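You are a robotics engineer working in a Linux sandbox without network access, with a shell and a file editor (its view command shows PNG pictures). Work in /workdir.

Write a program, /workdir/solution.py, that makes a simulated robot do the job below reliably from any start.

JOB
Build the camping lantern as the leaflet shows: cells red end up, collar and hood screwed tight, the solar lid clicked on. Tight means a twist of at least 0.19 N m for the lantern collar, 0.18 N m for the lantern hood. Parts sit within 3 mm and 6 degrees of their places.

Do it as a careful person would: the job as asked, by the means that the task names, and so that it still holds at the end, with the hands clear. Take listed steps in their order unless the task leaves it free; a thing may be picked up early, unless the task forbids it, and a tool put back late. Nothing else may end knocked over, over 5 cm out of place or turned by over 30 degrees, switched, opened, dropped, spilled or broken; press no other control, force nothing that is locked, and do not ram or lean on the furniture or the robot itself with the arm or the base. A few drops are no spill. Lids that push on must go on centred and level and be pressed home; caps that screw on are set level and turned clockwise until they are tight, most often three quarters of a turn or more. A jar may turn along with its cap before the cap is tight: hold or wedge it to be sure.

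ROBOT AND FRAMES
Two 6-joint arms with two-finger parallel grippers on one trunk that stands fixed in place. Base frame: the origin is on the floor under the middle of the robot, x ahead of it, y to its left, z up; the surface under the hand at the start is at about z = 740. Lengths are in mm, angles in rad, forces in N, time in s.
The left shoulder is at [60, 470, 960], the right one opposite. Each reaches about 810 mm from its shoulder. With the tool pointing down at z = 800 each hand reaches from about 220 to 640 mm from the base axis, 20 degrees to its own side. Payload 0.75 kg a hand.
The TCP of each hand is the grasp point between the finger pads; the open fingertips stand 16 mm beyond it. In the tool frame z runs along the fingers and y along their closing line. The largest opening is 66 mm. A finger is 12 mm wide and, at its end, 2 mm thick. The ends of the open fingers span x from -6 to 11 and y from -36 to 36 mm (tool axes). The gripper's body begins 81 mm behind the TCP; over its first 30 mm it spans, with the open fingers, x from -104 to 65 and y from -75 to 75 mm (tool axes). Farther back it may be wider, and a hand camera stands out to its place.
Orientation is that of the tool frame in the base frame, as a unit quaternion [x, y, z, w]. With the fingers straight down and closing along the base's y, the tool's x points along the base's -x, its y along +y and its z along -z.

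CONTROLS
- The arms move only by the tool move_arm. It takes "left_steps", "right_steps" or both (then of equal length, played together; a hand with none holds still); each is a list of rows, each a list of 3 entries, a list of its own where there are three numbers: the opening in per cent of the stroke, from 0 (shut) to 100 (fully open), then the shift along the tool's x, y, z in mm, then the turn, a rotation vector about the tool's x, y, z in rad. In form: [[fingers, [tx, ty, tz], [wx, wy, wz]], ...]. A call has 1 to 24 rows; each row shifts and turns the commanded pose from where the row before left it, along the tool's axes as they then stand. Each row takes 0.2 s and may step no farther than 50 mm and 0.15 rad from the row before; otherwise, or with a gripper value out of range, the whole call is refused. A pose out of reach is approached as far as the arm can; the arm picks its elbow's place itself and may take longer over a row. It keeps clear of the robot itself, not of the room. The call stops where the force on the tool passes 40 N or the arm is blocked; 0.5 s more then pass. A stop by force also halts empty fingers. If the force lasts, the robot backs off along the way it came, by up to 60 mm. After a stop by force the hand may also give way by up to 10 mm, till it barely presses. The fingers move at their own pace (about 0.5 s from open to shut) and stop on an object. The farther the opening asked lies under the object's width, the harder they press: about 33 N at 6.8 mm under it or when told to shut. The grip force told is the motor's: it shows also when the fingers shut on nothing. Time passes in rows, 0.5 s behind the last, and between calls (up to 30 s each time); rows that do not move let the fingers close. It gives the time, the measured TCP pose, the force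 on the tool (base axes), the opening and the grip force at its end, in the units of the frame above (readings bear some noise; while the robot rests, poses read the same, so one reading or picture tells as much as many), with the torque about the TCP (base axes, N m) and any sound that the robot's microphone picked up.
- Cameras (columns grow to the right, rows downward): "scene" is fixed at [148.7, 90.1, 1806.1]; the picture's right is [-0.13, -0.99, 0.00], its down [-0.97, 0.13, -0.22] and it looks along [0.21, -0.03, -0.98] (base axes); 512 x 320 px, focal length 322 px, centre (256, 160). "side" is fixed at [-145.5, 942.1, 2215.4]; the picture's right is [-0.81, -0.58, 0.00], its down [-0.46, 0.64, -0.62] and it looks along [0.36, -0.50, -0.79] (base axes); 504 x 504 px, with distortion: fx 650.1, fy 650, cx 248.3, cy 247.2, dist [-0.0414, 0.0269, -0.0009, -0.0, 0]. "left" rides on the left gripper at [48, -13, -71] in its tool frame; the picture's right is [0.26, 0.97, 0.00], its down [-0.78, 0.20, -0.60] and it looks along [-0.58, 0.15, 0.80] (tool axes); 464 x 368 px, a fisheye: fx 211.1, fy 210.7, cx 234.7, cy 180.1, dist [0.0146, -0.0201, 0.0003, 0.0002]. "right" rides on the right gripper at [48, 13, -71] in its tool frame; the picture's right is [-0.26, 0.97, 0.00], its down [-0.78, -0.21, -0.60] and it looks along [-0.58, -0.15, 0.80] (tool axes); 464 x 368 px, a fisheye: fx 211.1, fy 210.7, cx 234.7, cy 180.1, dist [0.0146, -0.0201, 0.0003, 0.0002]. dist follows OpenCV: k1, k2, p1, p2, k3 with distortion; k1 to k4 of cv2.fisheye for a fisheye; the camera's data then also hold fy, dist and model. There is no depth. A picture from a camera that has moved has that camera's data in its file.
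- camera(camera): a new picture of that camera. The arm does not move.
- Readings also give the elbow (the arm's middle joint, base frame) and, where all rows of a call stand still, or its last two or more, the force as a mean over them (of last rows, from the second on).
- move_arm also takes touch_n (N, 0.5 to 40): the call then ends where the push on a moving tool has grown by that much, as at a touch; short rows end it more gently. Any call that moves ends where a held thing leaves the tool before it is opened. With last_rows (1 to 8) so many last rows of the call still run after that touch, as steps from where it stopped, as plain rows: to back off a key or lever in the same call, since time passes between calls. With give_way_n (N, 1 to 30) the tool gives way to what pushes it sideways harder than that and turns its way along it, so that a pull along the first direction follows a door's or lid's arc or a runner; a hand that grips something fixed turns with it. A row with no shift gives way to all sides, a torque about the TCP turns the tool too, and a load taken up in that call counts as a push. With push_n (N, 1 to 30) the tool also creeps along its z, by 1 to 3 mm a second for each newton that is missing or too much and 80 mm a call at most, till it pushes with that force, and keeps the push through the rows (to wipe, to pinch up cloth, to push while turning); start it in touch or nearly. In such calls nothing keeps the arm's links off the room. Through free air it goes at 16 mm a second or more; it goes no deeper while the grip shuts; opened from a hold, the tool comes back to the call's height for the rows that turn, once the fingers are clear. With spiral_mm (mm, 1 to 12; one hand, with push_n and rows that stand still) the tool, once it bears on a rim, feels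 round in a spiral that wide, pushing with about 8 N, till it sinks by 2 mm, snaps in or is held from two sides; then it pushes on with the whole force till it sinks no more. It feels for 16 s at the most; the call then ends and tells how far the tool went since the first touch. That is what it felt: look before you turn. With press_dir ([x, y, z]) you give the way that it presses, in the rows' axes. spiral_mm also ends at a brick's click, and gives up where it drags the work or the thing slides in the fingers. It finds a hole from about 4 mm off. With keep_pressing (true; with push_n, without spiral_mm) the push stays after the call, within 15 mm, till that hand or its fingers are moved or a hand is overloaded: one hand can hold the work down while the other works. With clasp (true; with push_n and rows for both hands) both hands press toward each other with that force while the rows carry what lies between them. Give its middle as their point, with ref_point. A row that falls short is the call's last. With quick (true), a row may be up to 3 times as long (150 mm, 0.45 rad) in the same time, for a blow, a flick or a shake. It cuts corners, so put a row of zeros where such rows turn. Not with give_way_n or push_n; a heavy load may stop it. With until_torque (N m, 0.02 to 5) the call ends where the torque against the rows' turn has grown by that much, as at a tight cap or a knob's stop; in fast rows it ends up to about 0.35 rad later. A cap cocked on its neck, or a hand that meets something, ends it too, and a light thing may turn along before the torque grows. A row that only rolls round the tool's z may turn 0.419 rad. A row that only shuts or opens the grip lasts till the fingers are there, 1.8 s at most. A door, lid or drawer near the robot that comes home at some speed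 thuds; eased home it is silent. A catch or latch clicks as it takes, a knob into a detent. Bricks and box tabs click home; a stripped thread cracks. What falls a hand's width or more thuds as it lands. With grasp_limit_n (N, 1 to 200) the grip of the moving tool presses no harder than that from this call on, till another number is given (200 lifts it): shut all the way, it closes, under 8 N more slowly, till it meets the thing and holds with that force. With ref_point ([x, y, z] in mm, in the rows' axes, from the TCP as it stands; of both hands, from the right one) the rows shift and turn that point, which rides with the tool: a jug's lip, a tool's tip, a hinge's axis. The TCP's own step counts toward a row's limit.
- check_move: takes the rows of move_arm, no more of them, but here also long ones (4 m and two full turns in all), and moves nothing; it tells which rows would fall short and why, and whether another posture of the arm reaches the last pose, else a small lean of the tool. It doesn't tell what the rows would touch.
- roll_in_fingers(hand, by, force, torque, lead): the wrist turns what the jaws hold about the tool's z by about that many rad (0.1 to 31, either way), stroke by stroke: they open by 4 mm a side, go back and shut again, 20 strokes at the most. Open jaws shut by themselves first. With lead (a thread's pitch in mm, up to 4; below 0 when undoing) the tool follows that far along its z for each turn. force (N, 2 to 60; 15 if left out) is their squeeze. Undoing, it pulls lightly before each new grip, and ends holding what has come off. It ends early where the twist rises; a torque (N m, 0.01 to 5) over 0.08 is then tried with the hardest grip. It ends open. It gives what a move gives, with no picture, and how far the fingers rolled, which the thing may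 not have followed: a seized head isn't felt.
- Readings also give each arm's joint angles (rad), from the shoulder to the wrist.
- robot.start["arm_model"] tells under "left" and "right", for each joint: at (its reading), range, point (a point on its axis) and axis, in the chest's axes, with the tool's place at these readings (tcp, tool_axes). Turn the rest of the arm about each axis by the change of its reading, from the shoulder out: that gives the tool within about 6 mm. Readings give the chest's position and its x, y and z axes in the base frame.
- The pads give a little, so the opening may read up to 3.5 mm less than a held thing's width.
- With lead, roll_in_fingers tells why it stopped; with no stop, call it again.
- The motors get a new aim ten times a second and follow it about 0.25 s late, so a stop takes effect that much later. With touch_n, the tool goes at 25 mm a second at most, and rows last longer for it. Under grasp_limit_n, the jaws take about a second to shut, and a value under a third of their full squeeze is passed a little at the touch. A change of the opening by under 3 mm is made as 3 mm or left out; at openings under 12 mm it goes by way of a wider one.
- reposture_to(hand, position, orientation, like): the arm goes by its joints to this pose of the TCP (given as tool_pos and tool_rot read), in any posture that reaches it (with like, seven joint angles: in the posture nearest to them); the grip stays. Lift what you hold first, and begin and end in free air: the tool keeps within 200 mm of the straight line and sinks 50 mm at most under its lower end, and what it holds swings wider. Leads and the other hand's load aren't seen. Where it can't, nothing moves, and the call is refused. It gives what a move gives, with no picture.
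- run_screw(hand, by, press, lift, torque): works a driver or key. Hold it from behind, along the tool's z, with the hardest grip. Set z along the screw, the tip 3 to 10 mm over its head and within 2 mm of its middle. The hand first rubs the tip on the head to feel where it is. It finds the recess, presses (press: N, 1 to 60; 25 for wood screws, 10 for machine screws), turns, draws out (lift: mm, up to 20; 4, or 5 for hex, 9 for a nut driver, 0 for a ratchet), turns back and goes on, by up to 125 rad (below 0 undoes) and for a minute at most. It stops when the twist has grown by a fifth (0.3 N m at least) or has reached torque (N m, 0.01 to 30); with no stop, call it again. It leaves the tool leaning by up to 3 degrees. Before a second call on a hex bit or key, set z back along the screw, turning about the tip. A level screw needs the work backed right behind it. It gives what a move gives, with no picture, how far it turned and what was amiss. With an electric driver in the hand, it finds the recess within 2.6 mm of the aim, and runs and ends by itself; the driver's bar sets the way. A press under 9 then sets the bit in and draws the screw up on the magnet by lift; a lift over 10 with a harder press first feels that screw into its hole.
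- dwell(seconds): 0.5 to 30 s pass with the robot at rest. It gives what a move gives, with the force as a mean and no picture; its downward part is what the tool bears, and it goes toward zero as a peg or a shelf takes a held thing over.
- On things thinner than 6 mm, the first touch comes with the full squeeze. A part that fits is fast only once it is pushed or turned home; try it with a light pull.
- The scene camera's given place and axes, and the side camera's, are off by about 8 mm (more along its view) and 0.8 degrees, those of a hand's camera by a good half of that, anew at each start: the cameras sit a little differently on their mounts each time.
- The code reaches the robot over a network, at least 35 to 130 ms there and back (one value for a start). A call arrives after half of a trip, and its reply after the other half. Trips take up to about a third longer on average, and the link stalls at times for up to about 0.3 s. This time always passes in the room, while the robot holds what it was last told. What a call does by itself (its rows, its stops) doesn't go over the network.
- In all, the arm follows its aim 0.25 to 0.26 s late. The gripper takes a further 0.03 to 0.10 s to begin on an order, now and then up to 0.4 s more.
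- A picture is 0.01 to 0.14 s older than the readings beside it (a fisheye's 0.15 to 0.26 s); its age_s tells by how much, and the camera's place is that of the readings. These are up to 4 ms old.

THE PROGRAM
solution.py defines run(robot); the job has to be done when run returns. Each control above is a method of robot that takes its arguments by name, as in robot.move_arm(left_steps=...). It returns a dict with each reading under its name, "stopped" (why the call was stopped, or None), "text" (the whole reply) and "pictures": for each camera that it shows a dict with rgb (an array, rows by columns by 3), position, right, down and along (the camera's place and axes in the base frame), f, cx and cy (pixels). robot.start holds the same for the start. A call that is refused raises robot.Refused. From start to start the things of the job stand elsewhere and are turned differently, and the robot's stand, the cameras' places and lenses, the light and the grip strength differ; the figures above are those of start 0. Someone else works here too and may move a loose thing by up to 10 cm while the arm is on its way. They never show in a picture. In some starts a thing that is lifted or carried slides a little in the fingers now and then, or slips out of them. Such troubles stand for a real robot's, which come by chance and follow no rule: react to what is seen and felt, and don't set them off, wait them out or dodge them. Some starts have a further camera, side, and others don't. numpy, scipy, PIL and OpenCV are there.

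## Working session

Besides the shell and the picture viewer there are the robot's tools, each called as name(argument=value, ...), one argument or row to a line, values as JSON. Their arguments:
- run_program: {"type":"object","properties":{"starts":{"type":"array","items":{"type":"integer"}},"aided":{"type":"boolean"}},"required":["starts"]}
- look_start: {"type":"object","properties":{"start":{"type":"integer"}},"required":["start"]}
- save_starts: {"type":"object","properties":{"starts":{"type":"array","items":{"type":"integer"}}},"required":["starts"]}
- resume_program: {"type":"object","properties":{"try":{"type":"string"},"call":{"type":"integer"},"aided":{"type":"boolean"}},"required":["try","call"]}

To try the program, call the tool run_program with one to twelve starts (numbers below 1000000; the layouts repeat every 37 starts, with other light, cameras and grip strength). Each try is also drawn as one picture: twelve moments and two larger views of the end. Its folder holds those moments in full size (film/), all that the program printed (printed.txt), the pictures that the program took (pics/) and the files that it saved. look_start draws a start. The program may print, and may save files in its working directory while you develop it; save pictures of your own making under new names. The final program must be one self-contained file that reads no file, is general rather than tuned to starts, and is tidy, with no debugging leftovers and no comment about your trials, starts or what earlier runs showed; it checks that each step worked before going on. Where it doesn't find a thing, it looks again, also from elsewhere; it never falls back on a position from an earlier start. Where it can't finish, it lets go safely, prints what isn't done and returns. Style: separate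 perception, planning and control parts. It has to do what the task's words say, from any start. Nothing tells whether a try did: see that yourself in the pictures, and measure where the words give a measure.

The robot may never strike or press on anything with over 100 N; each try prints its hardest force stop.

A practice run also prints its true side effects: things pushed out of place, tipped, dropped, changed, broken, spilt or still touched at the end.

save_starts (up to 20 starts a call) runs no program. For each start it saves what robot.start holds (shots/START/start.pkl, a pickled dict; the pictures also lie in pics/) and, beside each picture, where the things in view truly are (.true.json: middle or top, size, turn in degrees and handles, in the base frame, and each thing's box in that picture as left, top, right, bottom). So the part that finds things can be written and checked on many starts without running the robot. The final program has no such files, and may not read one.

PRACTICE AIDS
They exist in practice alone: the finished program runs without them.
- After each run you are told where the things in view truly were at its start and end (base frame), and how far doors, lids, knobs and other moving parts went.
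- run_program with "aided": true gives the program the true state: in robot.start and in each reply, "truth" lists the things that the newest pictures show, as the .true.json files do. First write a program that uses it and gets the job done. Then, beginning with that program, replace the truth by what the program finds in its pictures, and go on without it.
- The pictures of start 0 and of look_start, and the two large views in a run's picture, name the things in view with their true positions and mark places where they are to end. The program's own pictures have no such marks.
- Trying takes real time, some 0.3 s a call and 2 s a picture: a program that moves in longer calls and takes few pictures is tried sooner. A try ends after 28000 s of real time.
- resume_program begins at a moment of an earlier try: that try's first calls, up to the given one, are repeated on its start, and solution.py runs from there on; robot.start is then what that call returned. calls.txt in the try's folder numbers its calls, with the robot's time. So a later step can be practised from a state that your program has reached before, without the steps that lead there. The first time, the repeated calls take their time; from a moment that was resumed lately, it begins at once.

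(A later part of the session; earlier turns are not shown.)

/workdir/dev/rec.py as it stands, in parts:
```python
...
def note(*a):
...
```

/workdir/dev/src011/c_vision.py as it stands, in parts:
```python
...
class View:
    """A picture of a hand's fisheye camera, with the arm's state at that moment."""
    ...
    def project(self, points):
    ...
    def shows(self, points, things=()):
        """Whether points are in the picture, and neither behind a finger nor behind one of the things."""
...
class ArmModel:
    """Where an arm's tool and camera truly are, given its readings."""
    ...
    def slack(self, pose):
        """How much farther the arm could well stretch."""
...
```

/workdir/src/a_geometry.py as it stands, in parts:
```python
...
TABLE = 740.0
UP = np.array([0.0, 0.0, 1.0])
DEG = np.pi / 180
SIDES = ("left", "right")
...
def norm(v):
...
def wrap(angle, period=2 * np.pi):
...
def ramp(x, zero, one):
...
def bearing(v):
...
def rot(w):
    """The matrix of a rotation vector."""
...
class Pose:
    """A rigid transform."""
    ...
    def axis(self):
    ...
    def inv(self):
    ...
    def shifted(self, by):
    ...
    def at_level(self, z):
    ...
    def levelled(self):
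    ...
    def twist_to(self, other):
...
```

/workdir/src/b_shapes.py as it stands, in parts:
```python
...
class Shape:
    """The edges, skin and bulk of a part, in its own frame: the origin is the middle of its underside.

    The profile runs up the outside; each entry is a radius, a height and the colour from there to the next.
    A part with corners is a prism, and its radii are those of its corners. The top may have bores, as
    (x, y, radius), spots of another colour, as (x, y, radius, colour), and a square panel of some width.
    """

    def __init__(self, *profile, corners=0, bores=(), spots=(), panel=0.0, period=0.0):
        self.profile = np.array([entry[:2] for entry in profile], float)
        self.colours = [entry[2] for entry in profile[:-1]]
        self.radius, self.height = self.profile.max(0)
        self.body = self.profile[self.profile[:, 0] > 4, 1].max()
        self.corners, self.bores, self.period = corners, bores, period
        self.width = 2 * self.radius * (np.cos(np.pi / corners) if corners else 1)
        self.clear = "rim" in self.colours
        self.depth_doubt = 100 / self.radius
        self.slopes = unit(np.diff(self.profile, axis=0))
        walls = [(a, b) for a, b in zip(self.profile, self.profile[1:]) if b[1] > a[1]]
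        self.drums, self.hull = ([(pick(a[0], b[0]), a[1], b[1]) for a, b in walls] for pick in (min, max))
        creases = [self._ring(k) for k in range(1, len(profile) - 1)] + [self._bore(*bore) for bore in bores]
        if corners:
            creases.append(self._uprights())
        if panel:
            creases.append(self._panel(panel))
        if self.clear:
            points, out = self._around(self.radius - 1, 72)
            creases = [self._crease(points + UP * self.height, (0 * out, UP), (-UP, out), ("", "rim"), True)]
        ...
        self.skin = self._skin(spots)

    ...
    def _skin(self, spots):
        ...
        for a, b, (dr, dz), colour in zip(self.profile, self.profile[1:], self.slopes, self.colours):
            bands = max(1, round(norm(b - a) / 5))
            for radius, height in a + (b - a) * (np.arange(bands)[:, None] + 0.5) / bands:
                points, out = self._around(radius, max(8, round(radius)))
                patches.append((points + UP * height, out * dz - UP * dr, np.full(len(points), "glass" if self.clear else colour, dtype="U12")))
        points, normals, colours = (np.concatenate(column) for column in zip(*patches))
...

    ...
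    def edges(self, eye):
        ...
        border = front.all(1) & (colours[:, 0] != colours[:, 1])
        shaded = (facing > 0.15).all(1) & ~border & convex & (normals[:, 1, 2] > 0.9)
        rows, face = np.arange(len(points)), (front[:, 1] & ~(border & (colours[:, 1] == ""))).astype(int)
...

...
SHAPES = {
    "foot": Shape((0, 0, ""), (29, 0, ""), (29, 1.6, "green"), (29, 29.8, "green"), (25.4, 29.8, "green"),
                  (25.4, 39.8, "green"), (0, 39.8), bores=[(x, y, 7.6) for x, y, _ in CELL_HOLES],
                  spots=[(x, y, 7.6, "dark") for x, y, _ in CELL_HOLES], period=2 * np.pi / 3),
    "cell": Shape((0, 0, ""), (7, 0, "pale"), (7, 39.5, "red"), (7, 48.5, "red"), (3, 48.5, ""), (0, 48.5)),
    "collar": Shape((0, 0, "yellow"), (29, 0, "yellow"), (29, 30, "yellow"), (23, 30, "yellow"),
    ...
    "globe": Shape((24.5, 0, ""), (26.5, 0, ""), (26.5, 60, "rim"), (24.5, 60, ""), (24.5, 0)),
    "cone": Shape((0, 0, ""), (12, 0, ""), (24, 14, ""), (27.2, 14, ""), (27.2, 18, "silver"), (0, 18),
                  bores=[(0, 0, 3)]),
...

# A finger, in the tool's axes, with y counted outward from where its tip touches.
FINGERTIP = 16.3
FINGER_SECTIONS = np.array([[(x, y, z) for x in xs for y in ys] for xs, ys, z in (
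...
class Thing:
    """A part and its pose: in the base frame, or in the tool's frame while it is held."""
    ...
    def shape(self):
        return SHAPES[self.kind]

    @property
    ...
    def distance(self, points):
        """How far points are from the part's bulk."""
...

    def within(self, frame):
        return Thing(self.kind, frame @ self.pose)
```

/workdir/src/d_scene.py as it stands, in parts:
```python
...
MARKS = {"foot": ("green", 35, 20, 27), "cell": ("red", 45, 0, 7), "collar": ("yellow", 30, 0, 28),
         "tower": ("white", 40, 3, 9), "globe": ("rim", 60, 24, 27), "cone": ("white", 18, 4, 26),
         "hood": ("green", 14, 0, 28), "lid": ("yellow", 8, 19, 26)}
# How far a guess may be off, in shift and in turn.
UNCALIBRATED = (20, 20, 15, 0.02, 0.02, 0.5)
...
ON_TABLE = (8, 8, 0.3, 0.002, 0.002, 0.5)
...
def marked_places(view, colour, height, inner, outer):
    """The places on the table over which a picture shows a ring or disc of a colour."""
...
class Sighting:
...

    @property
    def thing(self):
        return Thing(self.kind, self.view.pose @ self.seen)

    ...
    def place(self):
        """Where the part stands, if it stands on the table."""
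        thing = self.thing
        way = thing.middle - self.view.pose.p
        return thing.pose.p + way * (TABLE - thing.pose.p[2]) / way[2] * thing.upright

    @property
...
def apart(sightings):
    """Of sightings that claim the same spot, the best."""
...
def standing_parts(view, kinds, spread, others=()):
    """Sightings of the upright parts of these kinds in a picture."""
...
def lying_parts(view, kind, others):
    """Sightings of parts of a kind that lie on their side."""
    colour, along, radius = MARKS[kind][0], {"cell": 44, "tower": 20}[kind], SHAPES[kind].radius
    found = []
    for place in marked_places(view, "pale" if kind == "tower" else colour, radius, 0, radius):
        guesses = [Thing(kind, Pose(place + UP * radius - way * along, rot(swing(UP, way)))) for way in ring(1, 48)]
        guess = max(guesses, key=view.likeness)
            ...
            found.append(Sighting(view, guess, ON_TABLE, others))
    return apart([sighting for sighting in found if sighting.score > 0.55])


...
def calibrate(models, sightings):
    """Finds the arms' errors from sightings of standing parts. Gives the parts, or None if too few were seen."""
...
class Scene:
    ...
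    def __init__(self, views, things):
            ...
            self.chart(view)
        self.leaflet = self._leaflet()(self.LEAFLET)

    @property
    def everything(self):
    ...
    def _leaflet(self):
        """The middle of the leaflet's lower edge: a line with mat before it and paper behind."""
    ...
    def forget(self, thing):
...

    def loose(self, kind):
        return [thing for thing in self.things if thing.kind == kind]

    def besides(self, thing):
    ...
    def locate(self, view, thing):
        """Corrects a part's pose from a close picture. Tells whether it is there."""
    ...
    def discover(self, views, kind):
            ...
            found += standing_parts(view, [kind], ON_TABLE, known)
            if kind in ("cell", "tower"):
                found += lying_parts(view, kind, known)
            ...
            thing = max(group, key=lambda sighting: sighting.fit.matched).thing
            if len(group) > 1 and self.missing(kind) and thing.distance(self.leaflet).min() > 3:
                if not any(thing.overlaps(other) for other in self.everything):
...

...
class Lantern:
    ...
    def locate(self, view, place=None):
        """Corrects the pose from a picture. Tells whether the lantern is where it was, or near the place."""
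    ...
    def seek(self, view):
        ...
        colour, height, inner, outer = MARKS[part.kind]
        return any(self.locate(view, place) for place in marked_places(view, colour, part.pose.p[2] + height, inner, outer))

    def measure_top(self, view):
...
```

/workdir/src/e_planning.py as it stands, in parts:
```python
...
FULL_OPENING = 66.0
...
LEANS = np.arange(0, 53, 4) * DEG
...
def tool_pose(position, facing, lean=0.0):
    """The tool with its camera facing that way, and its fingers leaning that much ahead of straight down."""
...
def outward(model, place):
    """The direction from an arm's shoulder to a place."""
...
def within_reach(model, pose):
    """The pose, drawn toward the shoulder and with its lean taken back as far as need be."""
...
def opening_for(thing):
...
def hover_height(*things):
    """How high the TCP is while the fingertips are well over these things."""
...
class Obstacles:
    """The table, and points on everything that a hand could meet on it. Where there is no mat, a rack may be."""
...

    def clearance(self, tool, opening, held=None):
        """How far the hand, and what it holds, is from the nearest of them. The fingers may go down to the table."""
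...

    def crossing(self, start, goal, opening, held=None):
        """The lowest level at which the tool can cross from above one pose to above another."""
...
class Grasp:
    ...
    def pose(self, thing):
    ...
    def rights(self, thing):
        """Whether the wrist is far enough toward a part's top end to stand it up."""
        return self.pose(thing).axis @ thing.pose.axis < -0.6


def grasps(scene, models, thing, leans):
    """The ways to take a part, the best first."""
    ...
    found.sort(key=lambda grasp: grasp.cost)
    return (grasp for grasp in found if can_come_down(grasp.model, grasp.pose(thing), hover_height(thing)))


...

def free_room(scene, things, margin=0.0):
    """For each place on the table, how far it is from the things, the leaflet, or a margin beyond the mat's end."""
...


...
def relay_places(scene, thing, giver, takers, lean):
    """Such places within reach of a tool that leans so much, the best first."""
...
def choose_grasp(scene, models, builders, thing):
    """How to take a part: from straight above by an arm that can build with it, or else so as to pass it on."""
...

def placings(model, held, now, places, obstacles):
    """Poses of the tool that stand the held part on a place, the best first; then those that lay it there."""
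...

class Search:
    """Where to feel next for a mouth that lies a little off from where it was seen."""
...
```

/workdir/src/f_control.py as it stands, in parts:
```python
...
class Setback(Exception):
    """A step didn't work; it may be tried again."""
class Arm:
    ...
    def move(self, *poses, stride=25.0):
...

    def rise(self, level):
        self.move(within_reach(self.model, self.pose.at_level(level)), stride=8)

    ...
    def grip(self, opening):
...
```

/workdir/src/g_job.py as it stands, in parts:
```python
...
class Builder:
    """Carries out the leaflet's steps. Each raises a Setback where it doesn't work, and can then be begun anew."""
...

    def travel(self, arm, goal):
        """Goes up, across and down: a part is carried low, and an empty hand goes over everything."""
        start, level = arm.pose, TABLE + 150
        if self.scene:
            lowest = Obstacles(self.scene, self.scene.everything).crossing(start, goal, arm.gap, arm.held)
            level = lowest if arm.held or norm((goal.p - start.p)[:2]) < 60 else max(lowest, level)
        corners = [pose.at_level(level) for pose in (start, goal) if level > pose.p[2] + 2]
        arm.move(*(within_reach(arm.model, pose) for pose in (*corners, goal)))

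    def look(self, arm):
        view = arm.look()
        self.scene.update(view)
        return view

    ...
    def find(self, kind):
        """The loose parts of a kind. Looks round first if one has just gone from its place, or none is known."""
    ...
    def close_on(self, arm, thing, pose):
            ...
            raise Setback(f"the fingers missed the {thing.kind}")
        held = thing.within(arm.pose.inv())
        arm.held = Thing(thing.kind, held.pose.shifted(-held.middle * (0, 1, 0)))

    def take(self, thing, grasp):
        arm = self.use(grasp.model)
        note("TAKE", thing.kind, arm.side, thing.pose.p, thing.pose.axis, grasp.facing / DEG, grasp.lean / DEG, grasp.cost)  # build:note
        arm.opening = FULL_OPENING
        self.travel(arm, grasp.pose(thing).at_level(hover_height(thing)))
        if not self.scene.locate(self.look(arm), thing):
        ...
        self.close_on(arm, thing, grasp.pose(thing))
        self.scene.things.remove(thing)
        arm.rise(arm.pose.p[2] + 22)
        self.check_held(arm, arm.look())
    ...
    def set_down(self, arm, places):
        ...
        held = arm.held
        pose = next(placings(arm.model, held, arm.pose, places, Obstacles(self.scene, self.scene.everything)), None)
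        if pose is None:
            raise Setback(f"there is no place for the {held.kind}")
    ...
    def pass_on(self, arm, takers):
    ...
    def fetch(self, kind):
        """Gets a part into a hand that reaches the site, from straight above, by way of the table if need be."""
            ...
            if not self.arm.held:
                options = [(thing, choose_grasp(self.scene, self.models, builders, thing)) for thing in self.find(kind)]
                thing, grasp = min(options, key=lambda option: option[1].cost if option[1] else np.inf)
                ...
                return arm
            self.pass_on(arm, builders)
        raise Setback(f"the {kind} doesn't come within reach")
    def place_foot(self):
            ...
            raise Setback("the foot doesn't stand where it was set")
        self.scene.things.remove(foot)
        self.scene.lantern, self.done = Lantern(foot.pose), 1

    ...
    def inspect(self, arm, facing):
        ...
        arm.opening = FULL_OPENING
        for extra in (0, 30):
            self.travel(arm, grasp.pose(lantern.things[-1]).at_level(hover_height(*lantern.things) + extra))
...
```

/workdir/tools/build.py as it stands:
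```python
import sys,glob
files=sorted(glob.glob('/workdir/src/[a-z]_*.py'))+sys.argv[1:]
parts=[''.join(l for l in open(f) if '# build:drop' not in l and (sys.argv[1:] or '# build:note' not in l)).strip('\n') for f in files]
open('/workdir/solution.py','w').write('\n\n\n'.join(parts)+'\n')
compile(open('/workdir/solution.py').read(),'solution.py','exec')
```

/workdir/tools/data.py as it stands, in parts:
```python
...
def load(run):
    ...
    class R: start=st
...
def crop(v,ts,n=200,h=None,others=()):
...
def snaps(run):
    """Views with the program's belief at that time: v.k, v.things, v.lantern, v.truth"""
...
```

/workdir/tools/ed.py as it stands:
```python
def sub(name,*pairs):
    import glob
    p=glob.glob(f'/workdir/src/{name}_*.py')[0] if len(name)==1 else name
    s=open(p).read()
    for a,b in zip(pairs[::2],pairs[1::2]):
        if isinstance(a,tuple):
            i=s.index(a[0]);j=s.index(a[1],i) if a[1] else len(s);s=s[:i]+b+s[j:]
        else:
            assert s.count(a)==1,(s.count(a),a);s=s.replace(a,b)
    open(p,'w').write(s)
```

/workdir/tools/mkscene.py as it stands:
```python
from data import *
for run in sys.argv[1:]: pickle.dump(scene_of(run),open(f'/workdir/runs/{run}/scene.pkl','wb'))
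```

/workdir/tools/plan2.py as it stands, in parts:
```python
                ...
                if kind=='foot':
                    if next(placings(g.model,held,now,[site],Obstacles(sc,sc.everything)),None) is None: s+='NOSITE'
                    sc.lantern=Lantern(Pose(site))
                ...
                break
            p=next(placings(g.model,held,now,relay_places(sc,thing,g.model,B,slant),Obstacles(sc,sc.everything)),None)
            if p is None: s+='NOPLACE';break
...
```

View /workdir/pics/g1.png

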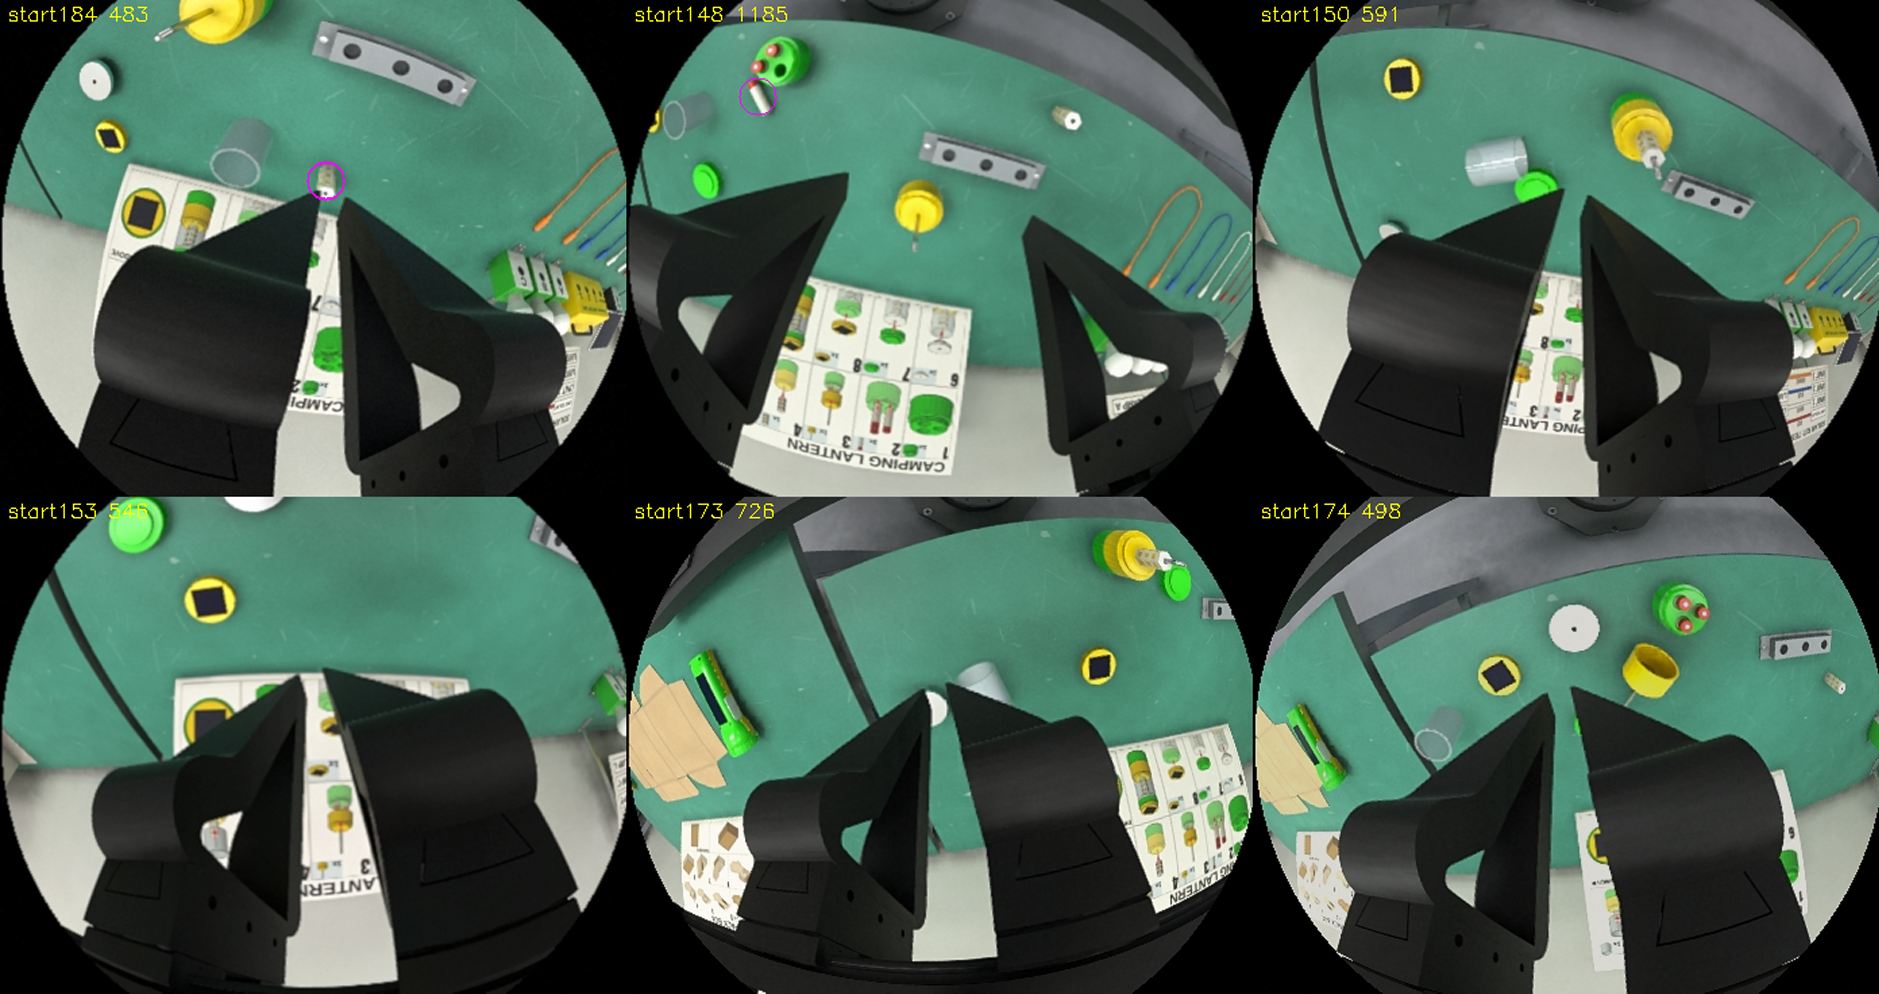

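```bash
cd /workdir && grep -h " things " runs/01[2345]*/notes.txt | awk '{n=gsub(/\]/,"]"); if(n!=10) print n, $0}' | cut -c1-330; cat > tools/g3.py <<'E'
from data import *
run='015_start184'
st,log=load(run);S=pickle.load(open(f'/workdir/runs/{run}/snap.pkl','rb'));M={};V=[]
for side in SIDES:
    mine=[s for s in S if s['side']==side];m=M[side]=ArmModel(st,side);m.mount=Pose(*mine[-1]['mount'])
    V+=[View(log[s['k']-1][2]['pictures'][side],m,s['q'],s['gap']) for s in mine[4:17]]
import d_scene
_adj=d_scene.adjust
def adj(models,groups,slack):
    global G;G=groups;return _adj(models,groups,slack)
d_scene.adjust=adj
T=calibrate(list(M.values()),[s for v in V for s in standing_parts(v,MARKS,UNCALIBRATED)])
ims=[]
for g in G:
    print(g[0].kind,len(g),g[0].place,np.round([s.score for s in g][:6],2))
    if len(g)<4: ims+=[crop(s.view,s.thing,300) for s in g]
cv2.imwrite('/workdir/pics/g1.png',np.hstack(ims))
E
cd tools; python3 g3.py
```

```text
11 108 things cone[441.  40. 740.] foot[434. -89. 740.] lid[ 392. -222.  740.] tower[345. 202. 740.] globe[563.  82. 740.] cell[292. 413. 741.] collar[490. 263. 740.] hood[ 640. -226.  740.] cell[292. 224. 740.] cell[384. 276. 745.] collar[531. 231. 740.]
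11 108 things cone[ 549. -158.  740.] foot[464. -55. 740.] collar[ 440. -190.  740.] cell[577. 151. 742.] globe[ 324. -141.  740.] tower[339.  37. 740.] cell[356. -38. 741.] cell[333. 129. 741.] hood[ 320. -234.  740.] lid[ 559. -472.  740.] collar[ 409. -256.  740.]
11 108 things tower[429. 228. 740.] cone[354.  10. 740.] lid[ 347. -233.  740.] hood[512. -79. 740.] cell[514. 205. 741.] foot[ 308. -110.  740.] globe[526.  53. 740.] cell[483. 277. 741.] cell[584. 115. 741.] collar[417. 129. 740.] collar[325. 152. 740.]
11 108 things cell[480.  99. 741.] foot[482. -42. 740.] cell[449. 230. 741.] cell[518.  19. 741.] collar[ 454. -170.  740.] lid[ 315. -166.  740.] hood[391. -39. 740.] globe[ 438. -326.  740.] tower[292. 293. 740.] cone[ 642. -278.  740.] collar[ 386. -197.  740.]
11 108 things cone[ 384. -188.  740.] foot[ 460. -107.  740.] globe[501.  35. 740.] cell[354. 102. 741.] cell[420. 313. 741.] tower[374. -17. 740.] lid[ 472. -365.  740.] cell[509. 238. 741.] hood[560. -67. 740.] collar[ 321. -147.  740.] collar[331. -92. 740.]
11 108 things cone[ 358. -199.  740.] cell[422.   7. 741.] tower[504. 213. 740.] hood[ 489. -200.  740.] foot[612.  96. 740.] lid[ 393. -305.  740.] collar[ 561. -113.  740.] cell[432. 124. 745.] cell[598. 225. 741.] globe[ 437. -410.  740.] collar[ 492. -113.  740.]
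11 108 things cone[501. -50. 740.] hood[ 431. -145.  740.] foot[530.  51. 740.] collar[391.  12. 740.] cell[489. 260. 741.] cell[522. 228. 742.] lid[597. -56. 740.] globe[566. 150. 740.] cell[393. 393. 741.] tower[590. 252. 740.] tower[664. -29. 740.]
cone 20 [500.   -49.38 740.  ] [1. 1. 1. 1. 1. 1.]
hood 18 [ 429.85 -143.76  740.  ] [0.93 0.92 0.92 0.95 0.94 0.94]
foot 16 [529.42  51.17 740.  ] [0.87 0.75 0.83 0.78 0.89 0.93]
collar 14 [390.62  11.97 740.  ] [0.93 0.97 0.96 0.96 1.   0.95]
cell 14 [489.26 261.62 740.  ] [0.86 0.95 0.93 0.97 0.95 0.93]
cell 14 [523.56 227.89 740.  ] [0.99 0.64 0.58 0.89 0.72 0.94]
lid 13 [597.28 -55.56 740.  ] [0.74 0.74 0.99 0.71 0.97 0.84]
globe 11 [566.33 150.29 740.  ] [0.78 0.74 0.76 1.   0.99 1.  ]
cell 9 [393.4  395.25 740.  ] [0.91 0.9  0.92 1.   0.96 0.95]
tower 8 [591.43 251.55 740.  ] [0.87 0.99 0.9  0.59 0.98 0.57]
tower 2 [665.14 -28.88 740.  ] [0.61 0.56]
```

View /workdir/pics/g1.png

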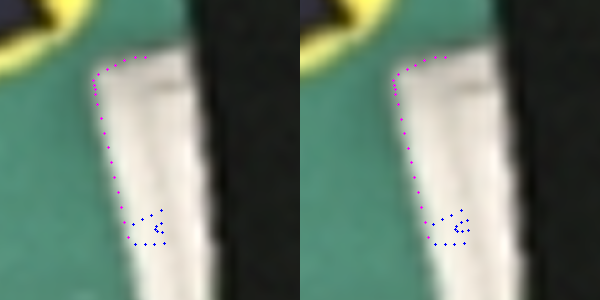

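```bash
cd /workdir && python3 - <<'E'
import pickle,glob
for d in sorted(glob.glob('runs/015*')):
    st,log=pickle.load(open(d+'/log.pkl','rb'))
    for k,(n,kw,o) in enumerate(log):
        if o.get('stopped'): print(d,k+1,o['stopped'][:50],[round(r[0]) for r in list(kw.values())[0]])
E
cat > tools/g4.py <<'E'
from data import *
ims=[]
for run in ('015_start150','015_start153','015_start173'):
    V=snaps(run)[-12:]
    c=[np.array(t['centre']) for v in V for t in v.truth if 'globe' in t['name']][-1]
    n=0
    for v in V:
        t=Thing('globe',Pose(c-UP*30))
        if v.shows(t.points).mean()>0.6 and n<6:
            uv=v.project(c);h=60*211/norm(v.pose.p-c);s=260/(2*h)
            ims.append(cv2.warpAffine(v.rgb.clip(0,255).astype(np.uint8)[...,::-1],np.array([[s,0,130-s*uv[0]],[0,s,130-s*uv[1]]]),(260,260),flags=cv2.INTER_CUBIC));n+=1
    while len(ims)%6: ims.append(ims[0]*0)
cv2.imwrite('/workdir/pics/g1.png',np.vstack([np.hstack(ims[i:i+6]) for i in range(0,len(ims),6)]))
E
cd tools; python3 g4.py
```

```text
runs/015_start151 124 stopped in row 5 (left hand): the held thing left  [0, 0, 0, 0, 0, 0, 0, 0, 0, 0, 0, 0, 95, 95, 95]
runs/015_start151 833 stopped in row 9 (left hand): the held thing left  [0, 0, 0, 0, 0, 0, 0, 0, 0, 0, 0, 0, 0, 0, 0, 0, 0, 0, 0, 0, 0, 0, 0, 0]
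runs/015_start182 1146 stopped in row 12 (right hand): the held thing lef [0, 0, 0, 0, 0, 0, 0, 0, 0, 0, 0, 0, 0, 0, 0, 0, 0]
```

View /workdir/pics/g1.png

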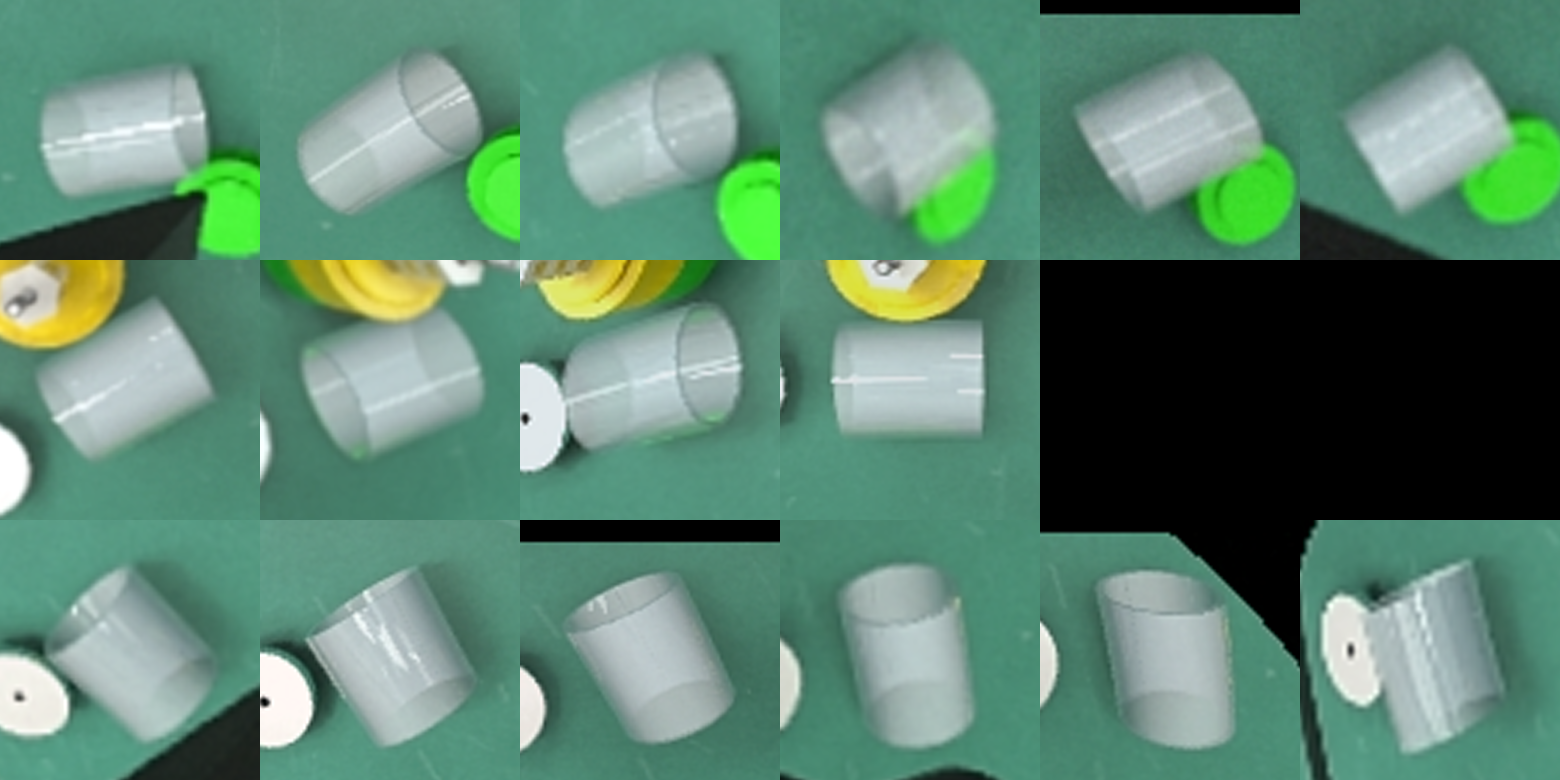

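```bash
cd /workdir && python3 tools/calls.py 015_start151 121 125 foot | cut -c1-200;  python3 tools/calls.py 015_start151 830 834 hood | cut -c1-200;  python3 tools/calls.py 015_start182 1143 1147 lid | cut -c1-200
```

```text
121 move l 3 op0 [500.5, 391.2, 787.5] F [0.8, 0.2, -3.1] gap 56.7 32.7 | foot 499 390 780 y-3 t0
122 dwel l 1 op0 [500.7, 391.2, 788.0] F [0.6, 0.6, -3.4] gap 56.7 33.1 | foot 499 390 781 y-3 t0
124 move l 15 op63 [470.5, 328.0, 837.3] F [-1.5, 0.3, -0.4] gap 0.0 25.5 | foot 496 392 760 y5 t0
125 move l 1 op63 [472.6, 326.2, 842.0] F [1.6, -0.8, -1.7] gap 62.9 0.1 | foot 496 392 760 y5 t0
830 move l 3 op0 [490.7, 93.8, 780.5] F [1.0, -2.0, -1.9] gap 56.4 33.0 | hood 490 90 768 y180 t0
831 dwel l 1 op0 [490.8, 93.8, 781.4] F [2.0, -2.1, -2.8] gap 56.4 33.6 | hood 490 90 768 y180 t0
833 move l 24 op0 [471.3, 99.0, 913.4] F [-4.5, 3.8, -0.5] gap 0.0 24.6 | hood 487 92 749 y-173 t0
834 move l 1 op0 [469.8, 97.4, 912.4] F [5.4, -3.7, 0.5] gap 0.0 23.8 | hood 487 92 749 y-173 t0
1143 move r 3 op0 [596.7, -377.1, 777.8] F [-0.1, 0.5, -2.1] gap 51.7 23.2 | lid 595 -375 764 y138 t0
1144 dwel r 1 op0 [596.9, -377.1, 778.3] F [-0.2, -0.1, -1.7] gap 51.7 23.0 | lid 595 -375 765 y138 t0
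1146 move r 17 op0 [525.7, -278.4, 923.4] F [0.2, -0.9, -0.2] gap 0.0 16.0 | lid 545 -303 745 y137 t0
1147 move r 1 op0 [528.4, -276.3, 926.6] F [0.3, -0.8, -1.2] gap 0.0 16.1 | lid 545 -303 745 y137 t0
```

```bash
cd /workdir/tools && cat > e2.py <<'E'
from ed import sub
sub('b','''    "cone": Shape(''','''    "lying globe": Shape((0, 0, "pale"), (26.5, 0, "pale"), (26.5, 60, "pale"), (0, 60)),
    "cone": Shape(''',
'''        return SHAPES[self.kind]
''','''        lying = abs(self.pose.axis[2]) < 0.3
        return SHAPES["lying globe" if lying and self.kind == "globe" else self.kind]
''',
'''            bands = max(1, round(norm(b - a) / 5))
''','''            bands, colour = max(1, round(norm(b - a) / 5)), "glass" if self.clear else colour
''','''np.full(len(points), "glass" if self.clear else colour, dtype="U12")''','''np.full(len(points), colour, dtype="U12")''',
'''
# A finger, in the''','''REVERSIBLE = ("tower", "globe")

# A finger, in the''',
'''    def within(self, frame):
        return Thing(self.kind, frame @ self.pose)
''','''    def within(self, frame):
        return Thing(self.kind, frame @ self.pose)

    def end_for_end(self):
        return Thing(self.kind, self.pose @ Pose(UP * self.shape.height, np.diag([1.0, -1.0, -1.0])))
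''')
sub('d','''# How far a guess''','''# The same for a part on its side: a colour, at a distance from its lower end.
LYING_MARKS = {"cell": ("red", 44), "tower": ("pale", 20), "globe": ("pale", 30)}
# How far a guess''',
'''        """Where the part stands, if it stands on the table."""
        thing = self.thing
        way = thing.middle - self.view.pose.p
        return thing.pose.p + way * (TABLE - thing.pose.p[2]) / way[2] * thing.upright
''','''        """Where the part stands, if it stands on the table; or its middle, if it lies."""
        thing = self.thing
        way = thing.middle - self.view.pose.p
        return thing.pose.p + way * (TABLE - thing.pose.p[2]) / way[2] if thing.upright else thing.middle
''',
'''    colour, along, radius = MARKS[kind][0], {"cell": 44, "tower": 20}[kind], SHAPES[kind].radius
    found = []
    for place in marked_places(view, "pale" if kind == "tower" else colour, radius, 0, radius):
''','''    (colour, along), radius = LYING_MARKS[kind], SHAPES[kind].radius
    found = []
    for place in marked_places(view, colour, radius, 0, radius):
''',
'''        self.leaflet = self._leaflet()(self.LEAFLET)
''','''        self.leaflet = self._leaflet()(self.LEAFLET)
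        self.things = list(filter(self.off_leaflet, self.things))
''',
'''    @property
    def bare(self):''','''    def off_leaflet(self, thing):
        return norm(self.leaflet - thing.middle).min() > 18

    @property
    def bare(self):''',
'''    def loose(self, kind):''','''    def remove(self, thing):
        """Takes a part off the list, and with it any stale entry for the same part."""
        self.things = [other for other in self.besides(thing)
                       if other in self.things and (other.kind != thing.kind or other.kind == "cell")]

    def loose(self, kind):''',
'''            if kind in ("cell", "tower"):''','''            if kind in LYING_MARKS:''',
'''thing.distance(self.leaflet).min() > 3:''','''self.off_leaflet(thing):''',
'''        return any(self.locate(view, place) for place in marked_places(view, colour, part.pose.p[2] + height, inner, outer))
''','''        places = marked_places(view, colour, part.pose.p[2] + height, inner, outer)
        return any(self.locate(view, place) for place in places)
''')
sub('d','''        self.things = [other for other in self.besides(thing)
                       if other in self.things and (other.kind != thing.kind or other.kind == "cell")]
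''','''        gone = [thing] if thing.kind == "cell" else self.loose(thing.kind)
        self.things = [other for other in self.things if other not in gone]
''')
sub('e','''        return self.pose(thing).axis @ thing.pose.axis < -0.6
''','''        along = self.pose(thing).axis @ thing.pose.axis
        return along < -0.6 or along > 0.6 and thing.kind in REVERSIBLE
''',
('    return (grasp for grasp in found if can_come_down','def free_room'),'''    for grasp in found:
        pose = grasp.pose(thing)
        if can_come_down(grasp.model, pose) and obstacles.clearance(pose.at_level(hover_height(thing))) > 2:
            yield grasp


def can_come_down(model, pose):
    """Whether an arm gets to a pose from above, with its wrist well bent."""
    return all(q is not None and q[4] > 0.34 for q in map(model.posture, (pose, pose.shifted(UP * 35))))


''',
'''    def clearance(self, tool, opening, held=None):''','''    def clearance(self, tool, opening=FULL_OPENING, held=None):''',
('def placings','class Search'),'''def choose_part(scene, models, builders, wanted):
    """Which of the wanted parts to take, or else which part that is in their way, and how. None if there is none."""
    near = [other for other in scene.things if any(other.distance(thing.points).min() < 30 for thing in wanted)]
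    for things in (wanted, near):
        options = [(thing, choose_grasp(scene, models, builders, thing)) for thing in things]
        if any(grasp for _, grasp in options):
            return min(options, key=lambda option: option[1].cost if option[1] else np.inf)
    return None


def resting_poses(scene, models, thing, places):
    """For each place, the poses in which a part stands there; then those in which it lies ready to be stood up."""
    for place in places:
        yield [Pose(place, rot(UP * turn) @ thing.pose.levelled().R) for turn in np.arange(0, 360, 15) * DEG]
    if abs(thing.pose.axis[2]) < 0.2:
        for place, turn in itertools.product(places, np.arange(0, 360, 30) * DEG):
            middle = Pose(place + UP * thing.shape.width / 2, rot(UP * turn) @ thing.pose.R)
            laid = Thing(thing.kind, middle @ Pose(-UP * thing.shape.height / 2))
            if any(grasp.cost < 9 for grasp in itertools.islice(grasps(scene, models, laid, LEANS), 1)):
                yield [laid.pose]


def placings(scene, model, held, now, choices):
    """Poses of the tool that bring the held part to rest, for one list of resting poses after the other."""
    obstacles = Obstacles(scene, scene.everything)
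    for ends in choices:
        found = []
        for pose in (end @ held.pose.inv() for end in ends):
            if model.slack(pose) > 0 and pose.axis[2] < -0.55 and can_come_down(model, pose):
                clearance = obstacles.clearance(pose, opening_for(held), held)
                twist = wrap(bearing(-pose.R[:, 0]) - outward(model, pose.p))
                if clearance > 4:
                    cost = 20 * ramp(clearance, 14, 0) ** 2 + 0.2 * norm(now.twist_to(pose)[3:]) + 0.3 * twist ** 2
                    found.append((cost, pose))
        yield from (pose for _, pose in sorted(found, key=lambda entry: entry[0]))


''')
sub('g',('    def travel','    def look('),'''    def travel(self, arm, goal):
        """Goes up, across and down: a part is carried low, and an empty hand goes over everything, wide open."""
        start, level, opening = arm.pose, TABLE + 150, arm.gap if arm.held else FULL_OPENING
        if self.scene:
            lowest = Obstacles(self.scene, self.scene.everything).crossing(start, goal, opening, arm.held)
            level = lowest if arm.held or norm((goal.p - start.p)[:2]) < 60 else max(lowest, level)
        if level > start.p[2] + 2:
            arm.rise(level, 25)
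        arm.opening = 0 if arm.held else FULL_OPENING
        corner = [goal.at_level(level)] if level > goal.p[2] + 2 else []
        arm.move(*(within_reach(arm.model, pose) for pose in (*corner, goal)))

''',
'''        held = thing.within(arm.pose.inv())
''','''        held = thing.within(arm.pose.inv())
        if held.kind in REVERSIBLE and held.pose.axis[2] > 0:
            held = held.end_for_end()
''',
'''        arm.opening = FULL_OPENING
        self.travel(arm, grasp''','''        self.travel(arm, grasp''',
'''        self.scene.things.remove(thing)
''','''        self.scene.remove(thing)
''',
'''        self.scene.things.remove(foot)
''','''        self.scene.remove(foot)
''',
'''        arm.opening = FULL_OPENING
        for extra''','''        for extra''',
'''        pose = next(placings(arm.model, held, arm.pose, places, Obstacles(self.scene, self.scene.everything)), None)
''','''        choices = resting_poses(self.scene, self.models, held.within(arm.pose), places)
        pose = next(placings(self.scene, arm.model, held, arm.pose, choices), None)
''',
('''                options = [(thing, choose_grasp''','''            self.pass_on(arm, builders)'''),'''                choice = choose_part(self.scene, self.models, builders, self.find(kind))
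                if choice is None:
                    self.scene.forget(self.scene.loose(kind)[0])
                    raise Setback(f"no hand gets at the {kind}")
                self.take(*choice)
            arm = self.arm
            if arm.held.kind == kind and arm.model in builders and arm.slant < 3.5 * DEG:
                return arm
''')
sub('f','''    def rise(self, level):
        self.move(within_reach(self.model, self.pose.at_level(level)), stride=8)''','''    def rise(self, level, stride=8.0):
        self.move(within_reach(self.model, self.pose.at_level(level)), stride=stride)''')
sub('/workdir/tools/plan2.py','placings(g.model,held,now,[site],Obstacles(sc,sc.everything))','placings(sc,g.model,held,now,resting_poses(sc,M,thing,[site]))','placings(g.model,held,now,relay_places(sc,thing,g.model,B,slant),Obstacles(sc,sc.everything))','placings(sc,g.model,held,now,resting_poses(sc,M,thing,relay_places(sc,thing,g.model,B,slant)))')
E
PYTHONPATH=. python3 e2.py
cat > g5.py <<'E'
from data import *
ims=[]
for run in ('015_start150','015_start153','015_start173'):
    V=snaps(run)[-12:]
    c=[np.array(t['centre']) for v in V for t in v.truth if 'globe' in t['name']][-1];print(run,c);n=0
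    for v in V:
        known=v.things+v.lantern.things
        for s in lying_parts(v,'globe',known)+standing_parts(v,['globe'],ON_TABLE,known):
            print('  ',v.k,s.place,s.thing.pose.axis,round(s.score,2),round(s.fit.support,2))
            if n<6: ims.append(crop(v,s.thing,260,others=known));n+=1
    while len(ims)%6: ims.append(ims[0]*0)
cv2.imwrite('/workdir/pics/g1.png',np.vstack([np.hstack(ims[i:i+6]) for i in range(0,len(ims),6)]))
E
python3 g5.py
```

```text
015_start150 [452. -68. 767.]
   827 [454.41 -69.16 766.42] [ 0.38 -0.92 -0.  ] 0.75 0.75
   830 [454.09 -69.37 766.27] [-0.35  0.94 -0.  ] 0.56 0.57
   846 [451.46 -68.08 766.43] [-0.44  0.9  -0.  ] 0.84 0.88
   852 [452.42 -68.66 766.41] [-0.4   0.92 -0.  ] 0.94 0.95
   855 [451.94 -69.64 766.41] [-0.39  0.92 -0.  ] 0.92 0.93
   858 [452.77 -69.57 766.45] [-0.4   0.92  0.  ] 0.91 0.91
   861 [453.26 -69.23 766.43] [ 0.37 -0.93 -0.  ] 0.74 0.75
015_start153 [361.  -8. 767.]
   783 [354.44  -8.68 766.41] [ 0.26 -0.97 -0.  ] 0.81 0.81
   792 [355.77  -6.86 766.48] [-0.31  0.95 -0.  ] 0.8 0.83
   798 [ 621.52 -196.65  766.53] [0.06 1.   0.  ] 0.6 0.63
   802 [220.93 369.39 766.5 ] [ 1.    0.01 -0.  ] 0.57 0.57
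   805 [644.04 162.95 766.55] [-0.07 -1.    0.  ] 0.61 0.61
   817 [353.63  -9.04 766.42] [ 0.26 -0.96 -0.  ] 0.78 0.8
015_start173 [ 447. -179.  767.]
   959 [ 449.4  -179.24  766.42] [ 0.97  0.26 -0.  ] 0.9 0.93
   962 [ 449.77 -178.73  766.49] [-0.96 -0.27  0.  ] 0.9 0.91
   965 [ 449.99 -179.13  766.35] [ 0.97  0.25 -0.  ] 0.96 0.96
   971 [ 449.43 -177.87  766.4 ] [ 0.98  0.22 -0.  ] 0.65 0.67
   978 [225.14 369.11 766.52] [-1.   -0.01  0.  ] 0.57 0.57
   981 [655.84 322.25 766.51] [ 0.08  1.   -0.  ] 0.81 0.81
   987 [ 448.79 -177.63  766.53] [-0.95 -0.31  0.  ] 0.72 0.76
   990 [ 449.75 -178.31  766.47] [-0.97 -0.25  0.  ] 0.8 0.82
   993 [ 449.24 -179.19  766.39] [ 0.96  0.27 -0.  ] 0.93 0.95
```

View /workdir/pics/g1.png

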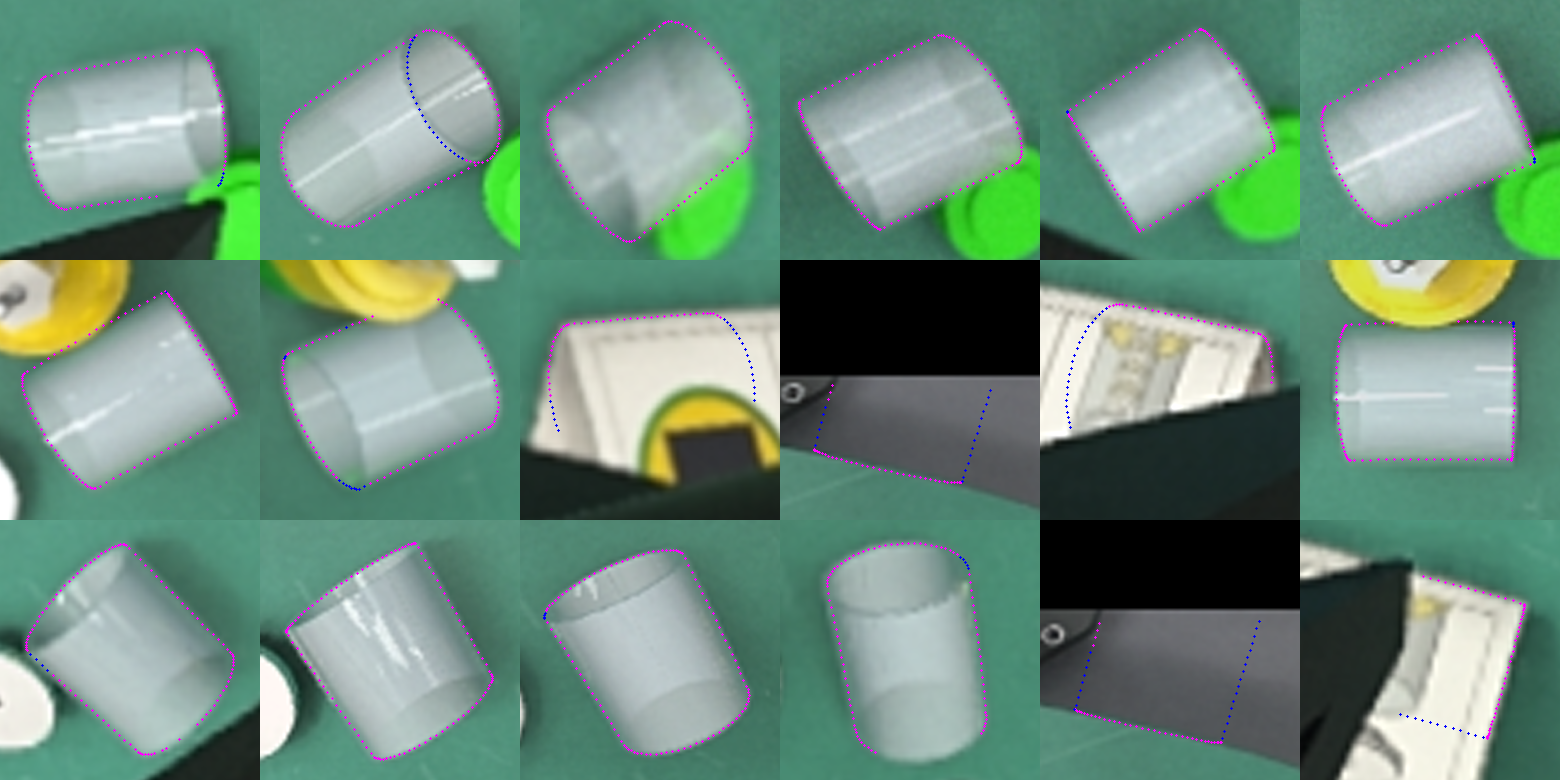

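```bash
cd /workdir/tools && cat > e3.py <<'E'
from ed import sub
sub('b','panel=0.0, period=0.0):','panel=0.0, period=0.0, shaded=True):',
'self.corners, self.bores, self.period = corners, bores, period','self.corners, self.period, self.shaded = corners, period, shaded',
'& (normals[:, 1, 2] > 0.9)','& (normals[:, 1, 2] > 0.9) & self.shaded',
'(26.5, 60, "pale"), (0, 60)),','(26.5, 60, "pale"), (0, 60), shaded=False),',
'''    (x, y, radius), spots of another colour, as (x, y, radius, colour), and a square panel of some width.
''','''    (x, y, radius), spots of another colour, as (x, y, radius, colour), and a square panel of some width.
    The part looks the same again after a turn by its period. The top of a shaded part is brighter than its sides.
''')
sub('d','''    return apart([sighting for sighting in found if sighting.score > 0.55])''','''    return apart([sighting for sighting in found if sighting.score > 0.62])''')
E
PYTHONPATH=. python3 e3.py; grep -n "\.bores" ../src/*.py; cd ..; cat > dev/tip.py <<'E'
ORDER = ("foot", "globe", "globe", "tower", "tower", "cell", "cell", "globe", "globe")
_step = Builder.step
_RNG = np.random.default_rng(5)
def _mystep(b):
    if not b.scene or not b.scene.lantern: return _step(b)
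    kind = ORDER[b.done]
    if b.done % 2:
        arm = b.fetch(kind)
        place = relay_places(b.scene, arm.held.within(arm.pose), arm.model, [arm.model], 0)[0]
        for _ in range(200):
            f = _RNG.uniform(0, 6.28) + place.sum()
            pose = tool_pose(place + UP * (75 if kind == "globe" else 50), f, 0.8)
            if can_come_down(arm.model, pose) and Obstacles(b.scene, b.scene.everything).clearance(pose, 66, arm.held) > 8: break
        b.travel(arm, pose)
        arm.grip(66); arm.grip(66); arm.rise(arm.pose.p[2] + 50); arm.grip(0)
        note("INJECT", kind, 0, arm.pose.p)
        b.done += 1
        raise Setback("injected")
    if kind == "cell":
        b.find(kind)
        find = b.find
        b.find = lambda k: [min(find(k), key=lambda t: (t.upright, -b.scene.things.index(t)))]
    try: arm = b.fetch(kind)
    finally: b.__dict__.pop("find", None)
    note("RIGHTED", kind)
    b.pass_on(arm, [arm.model]); b.done += 1
Builder.step = _mystep
E
python3 tools/build.py dev/tip.py dev/rec.py; cd tools; python3 mkscene.py 015_start179 015_start182; python3 plan2.py 015_start179 015_start182 013_start114 013_start113 013_start23
```

```text
179 [352.  60.] foo:L cel:L cel:L cel:L39>368,304>L col:L36>484,80>L tow:L glo:R36>484,80>L con:L40>484,80>L hoo:L36>484,80>L lid:R36>464,60>L 5s
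182 [ 412. -120.] foo:R cel:R44>536,-172>R cel:L>400,60>R20>532,-172>R cel:L>396,64>R24>532,-172>R col:L36>512,8>R24>460,-244>R tow:L20>400,60>R36>532,-172>R glo:R con:R20>536,-152>R hoo:R lid:R 9s
114 [364.  76.] foo:L cel:L cel:L cel:L col:L tow:L glo:L12>496,92>L con:R44>476,72>L hoo:R44>476,72>L lid:L40>496,92>L 3s
113 [360.  72.] foo:L cel:R40>492,88>L cel:L cel:L col:L28>496,92>L tow:L glo:L32>492,88>L con:R40>472,72>L hoo:L24>492,88>L lid:R40>472,68>L 5s
23 [408. 116.] foo:L cel:L cel:L cel:L col:L16>536,144>L tow:L glo:R48>416,16>L con:L32>572,208>L hoo:R12>416,16>L lid:L28>536,143>L 4s
```

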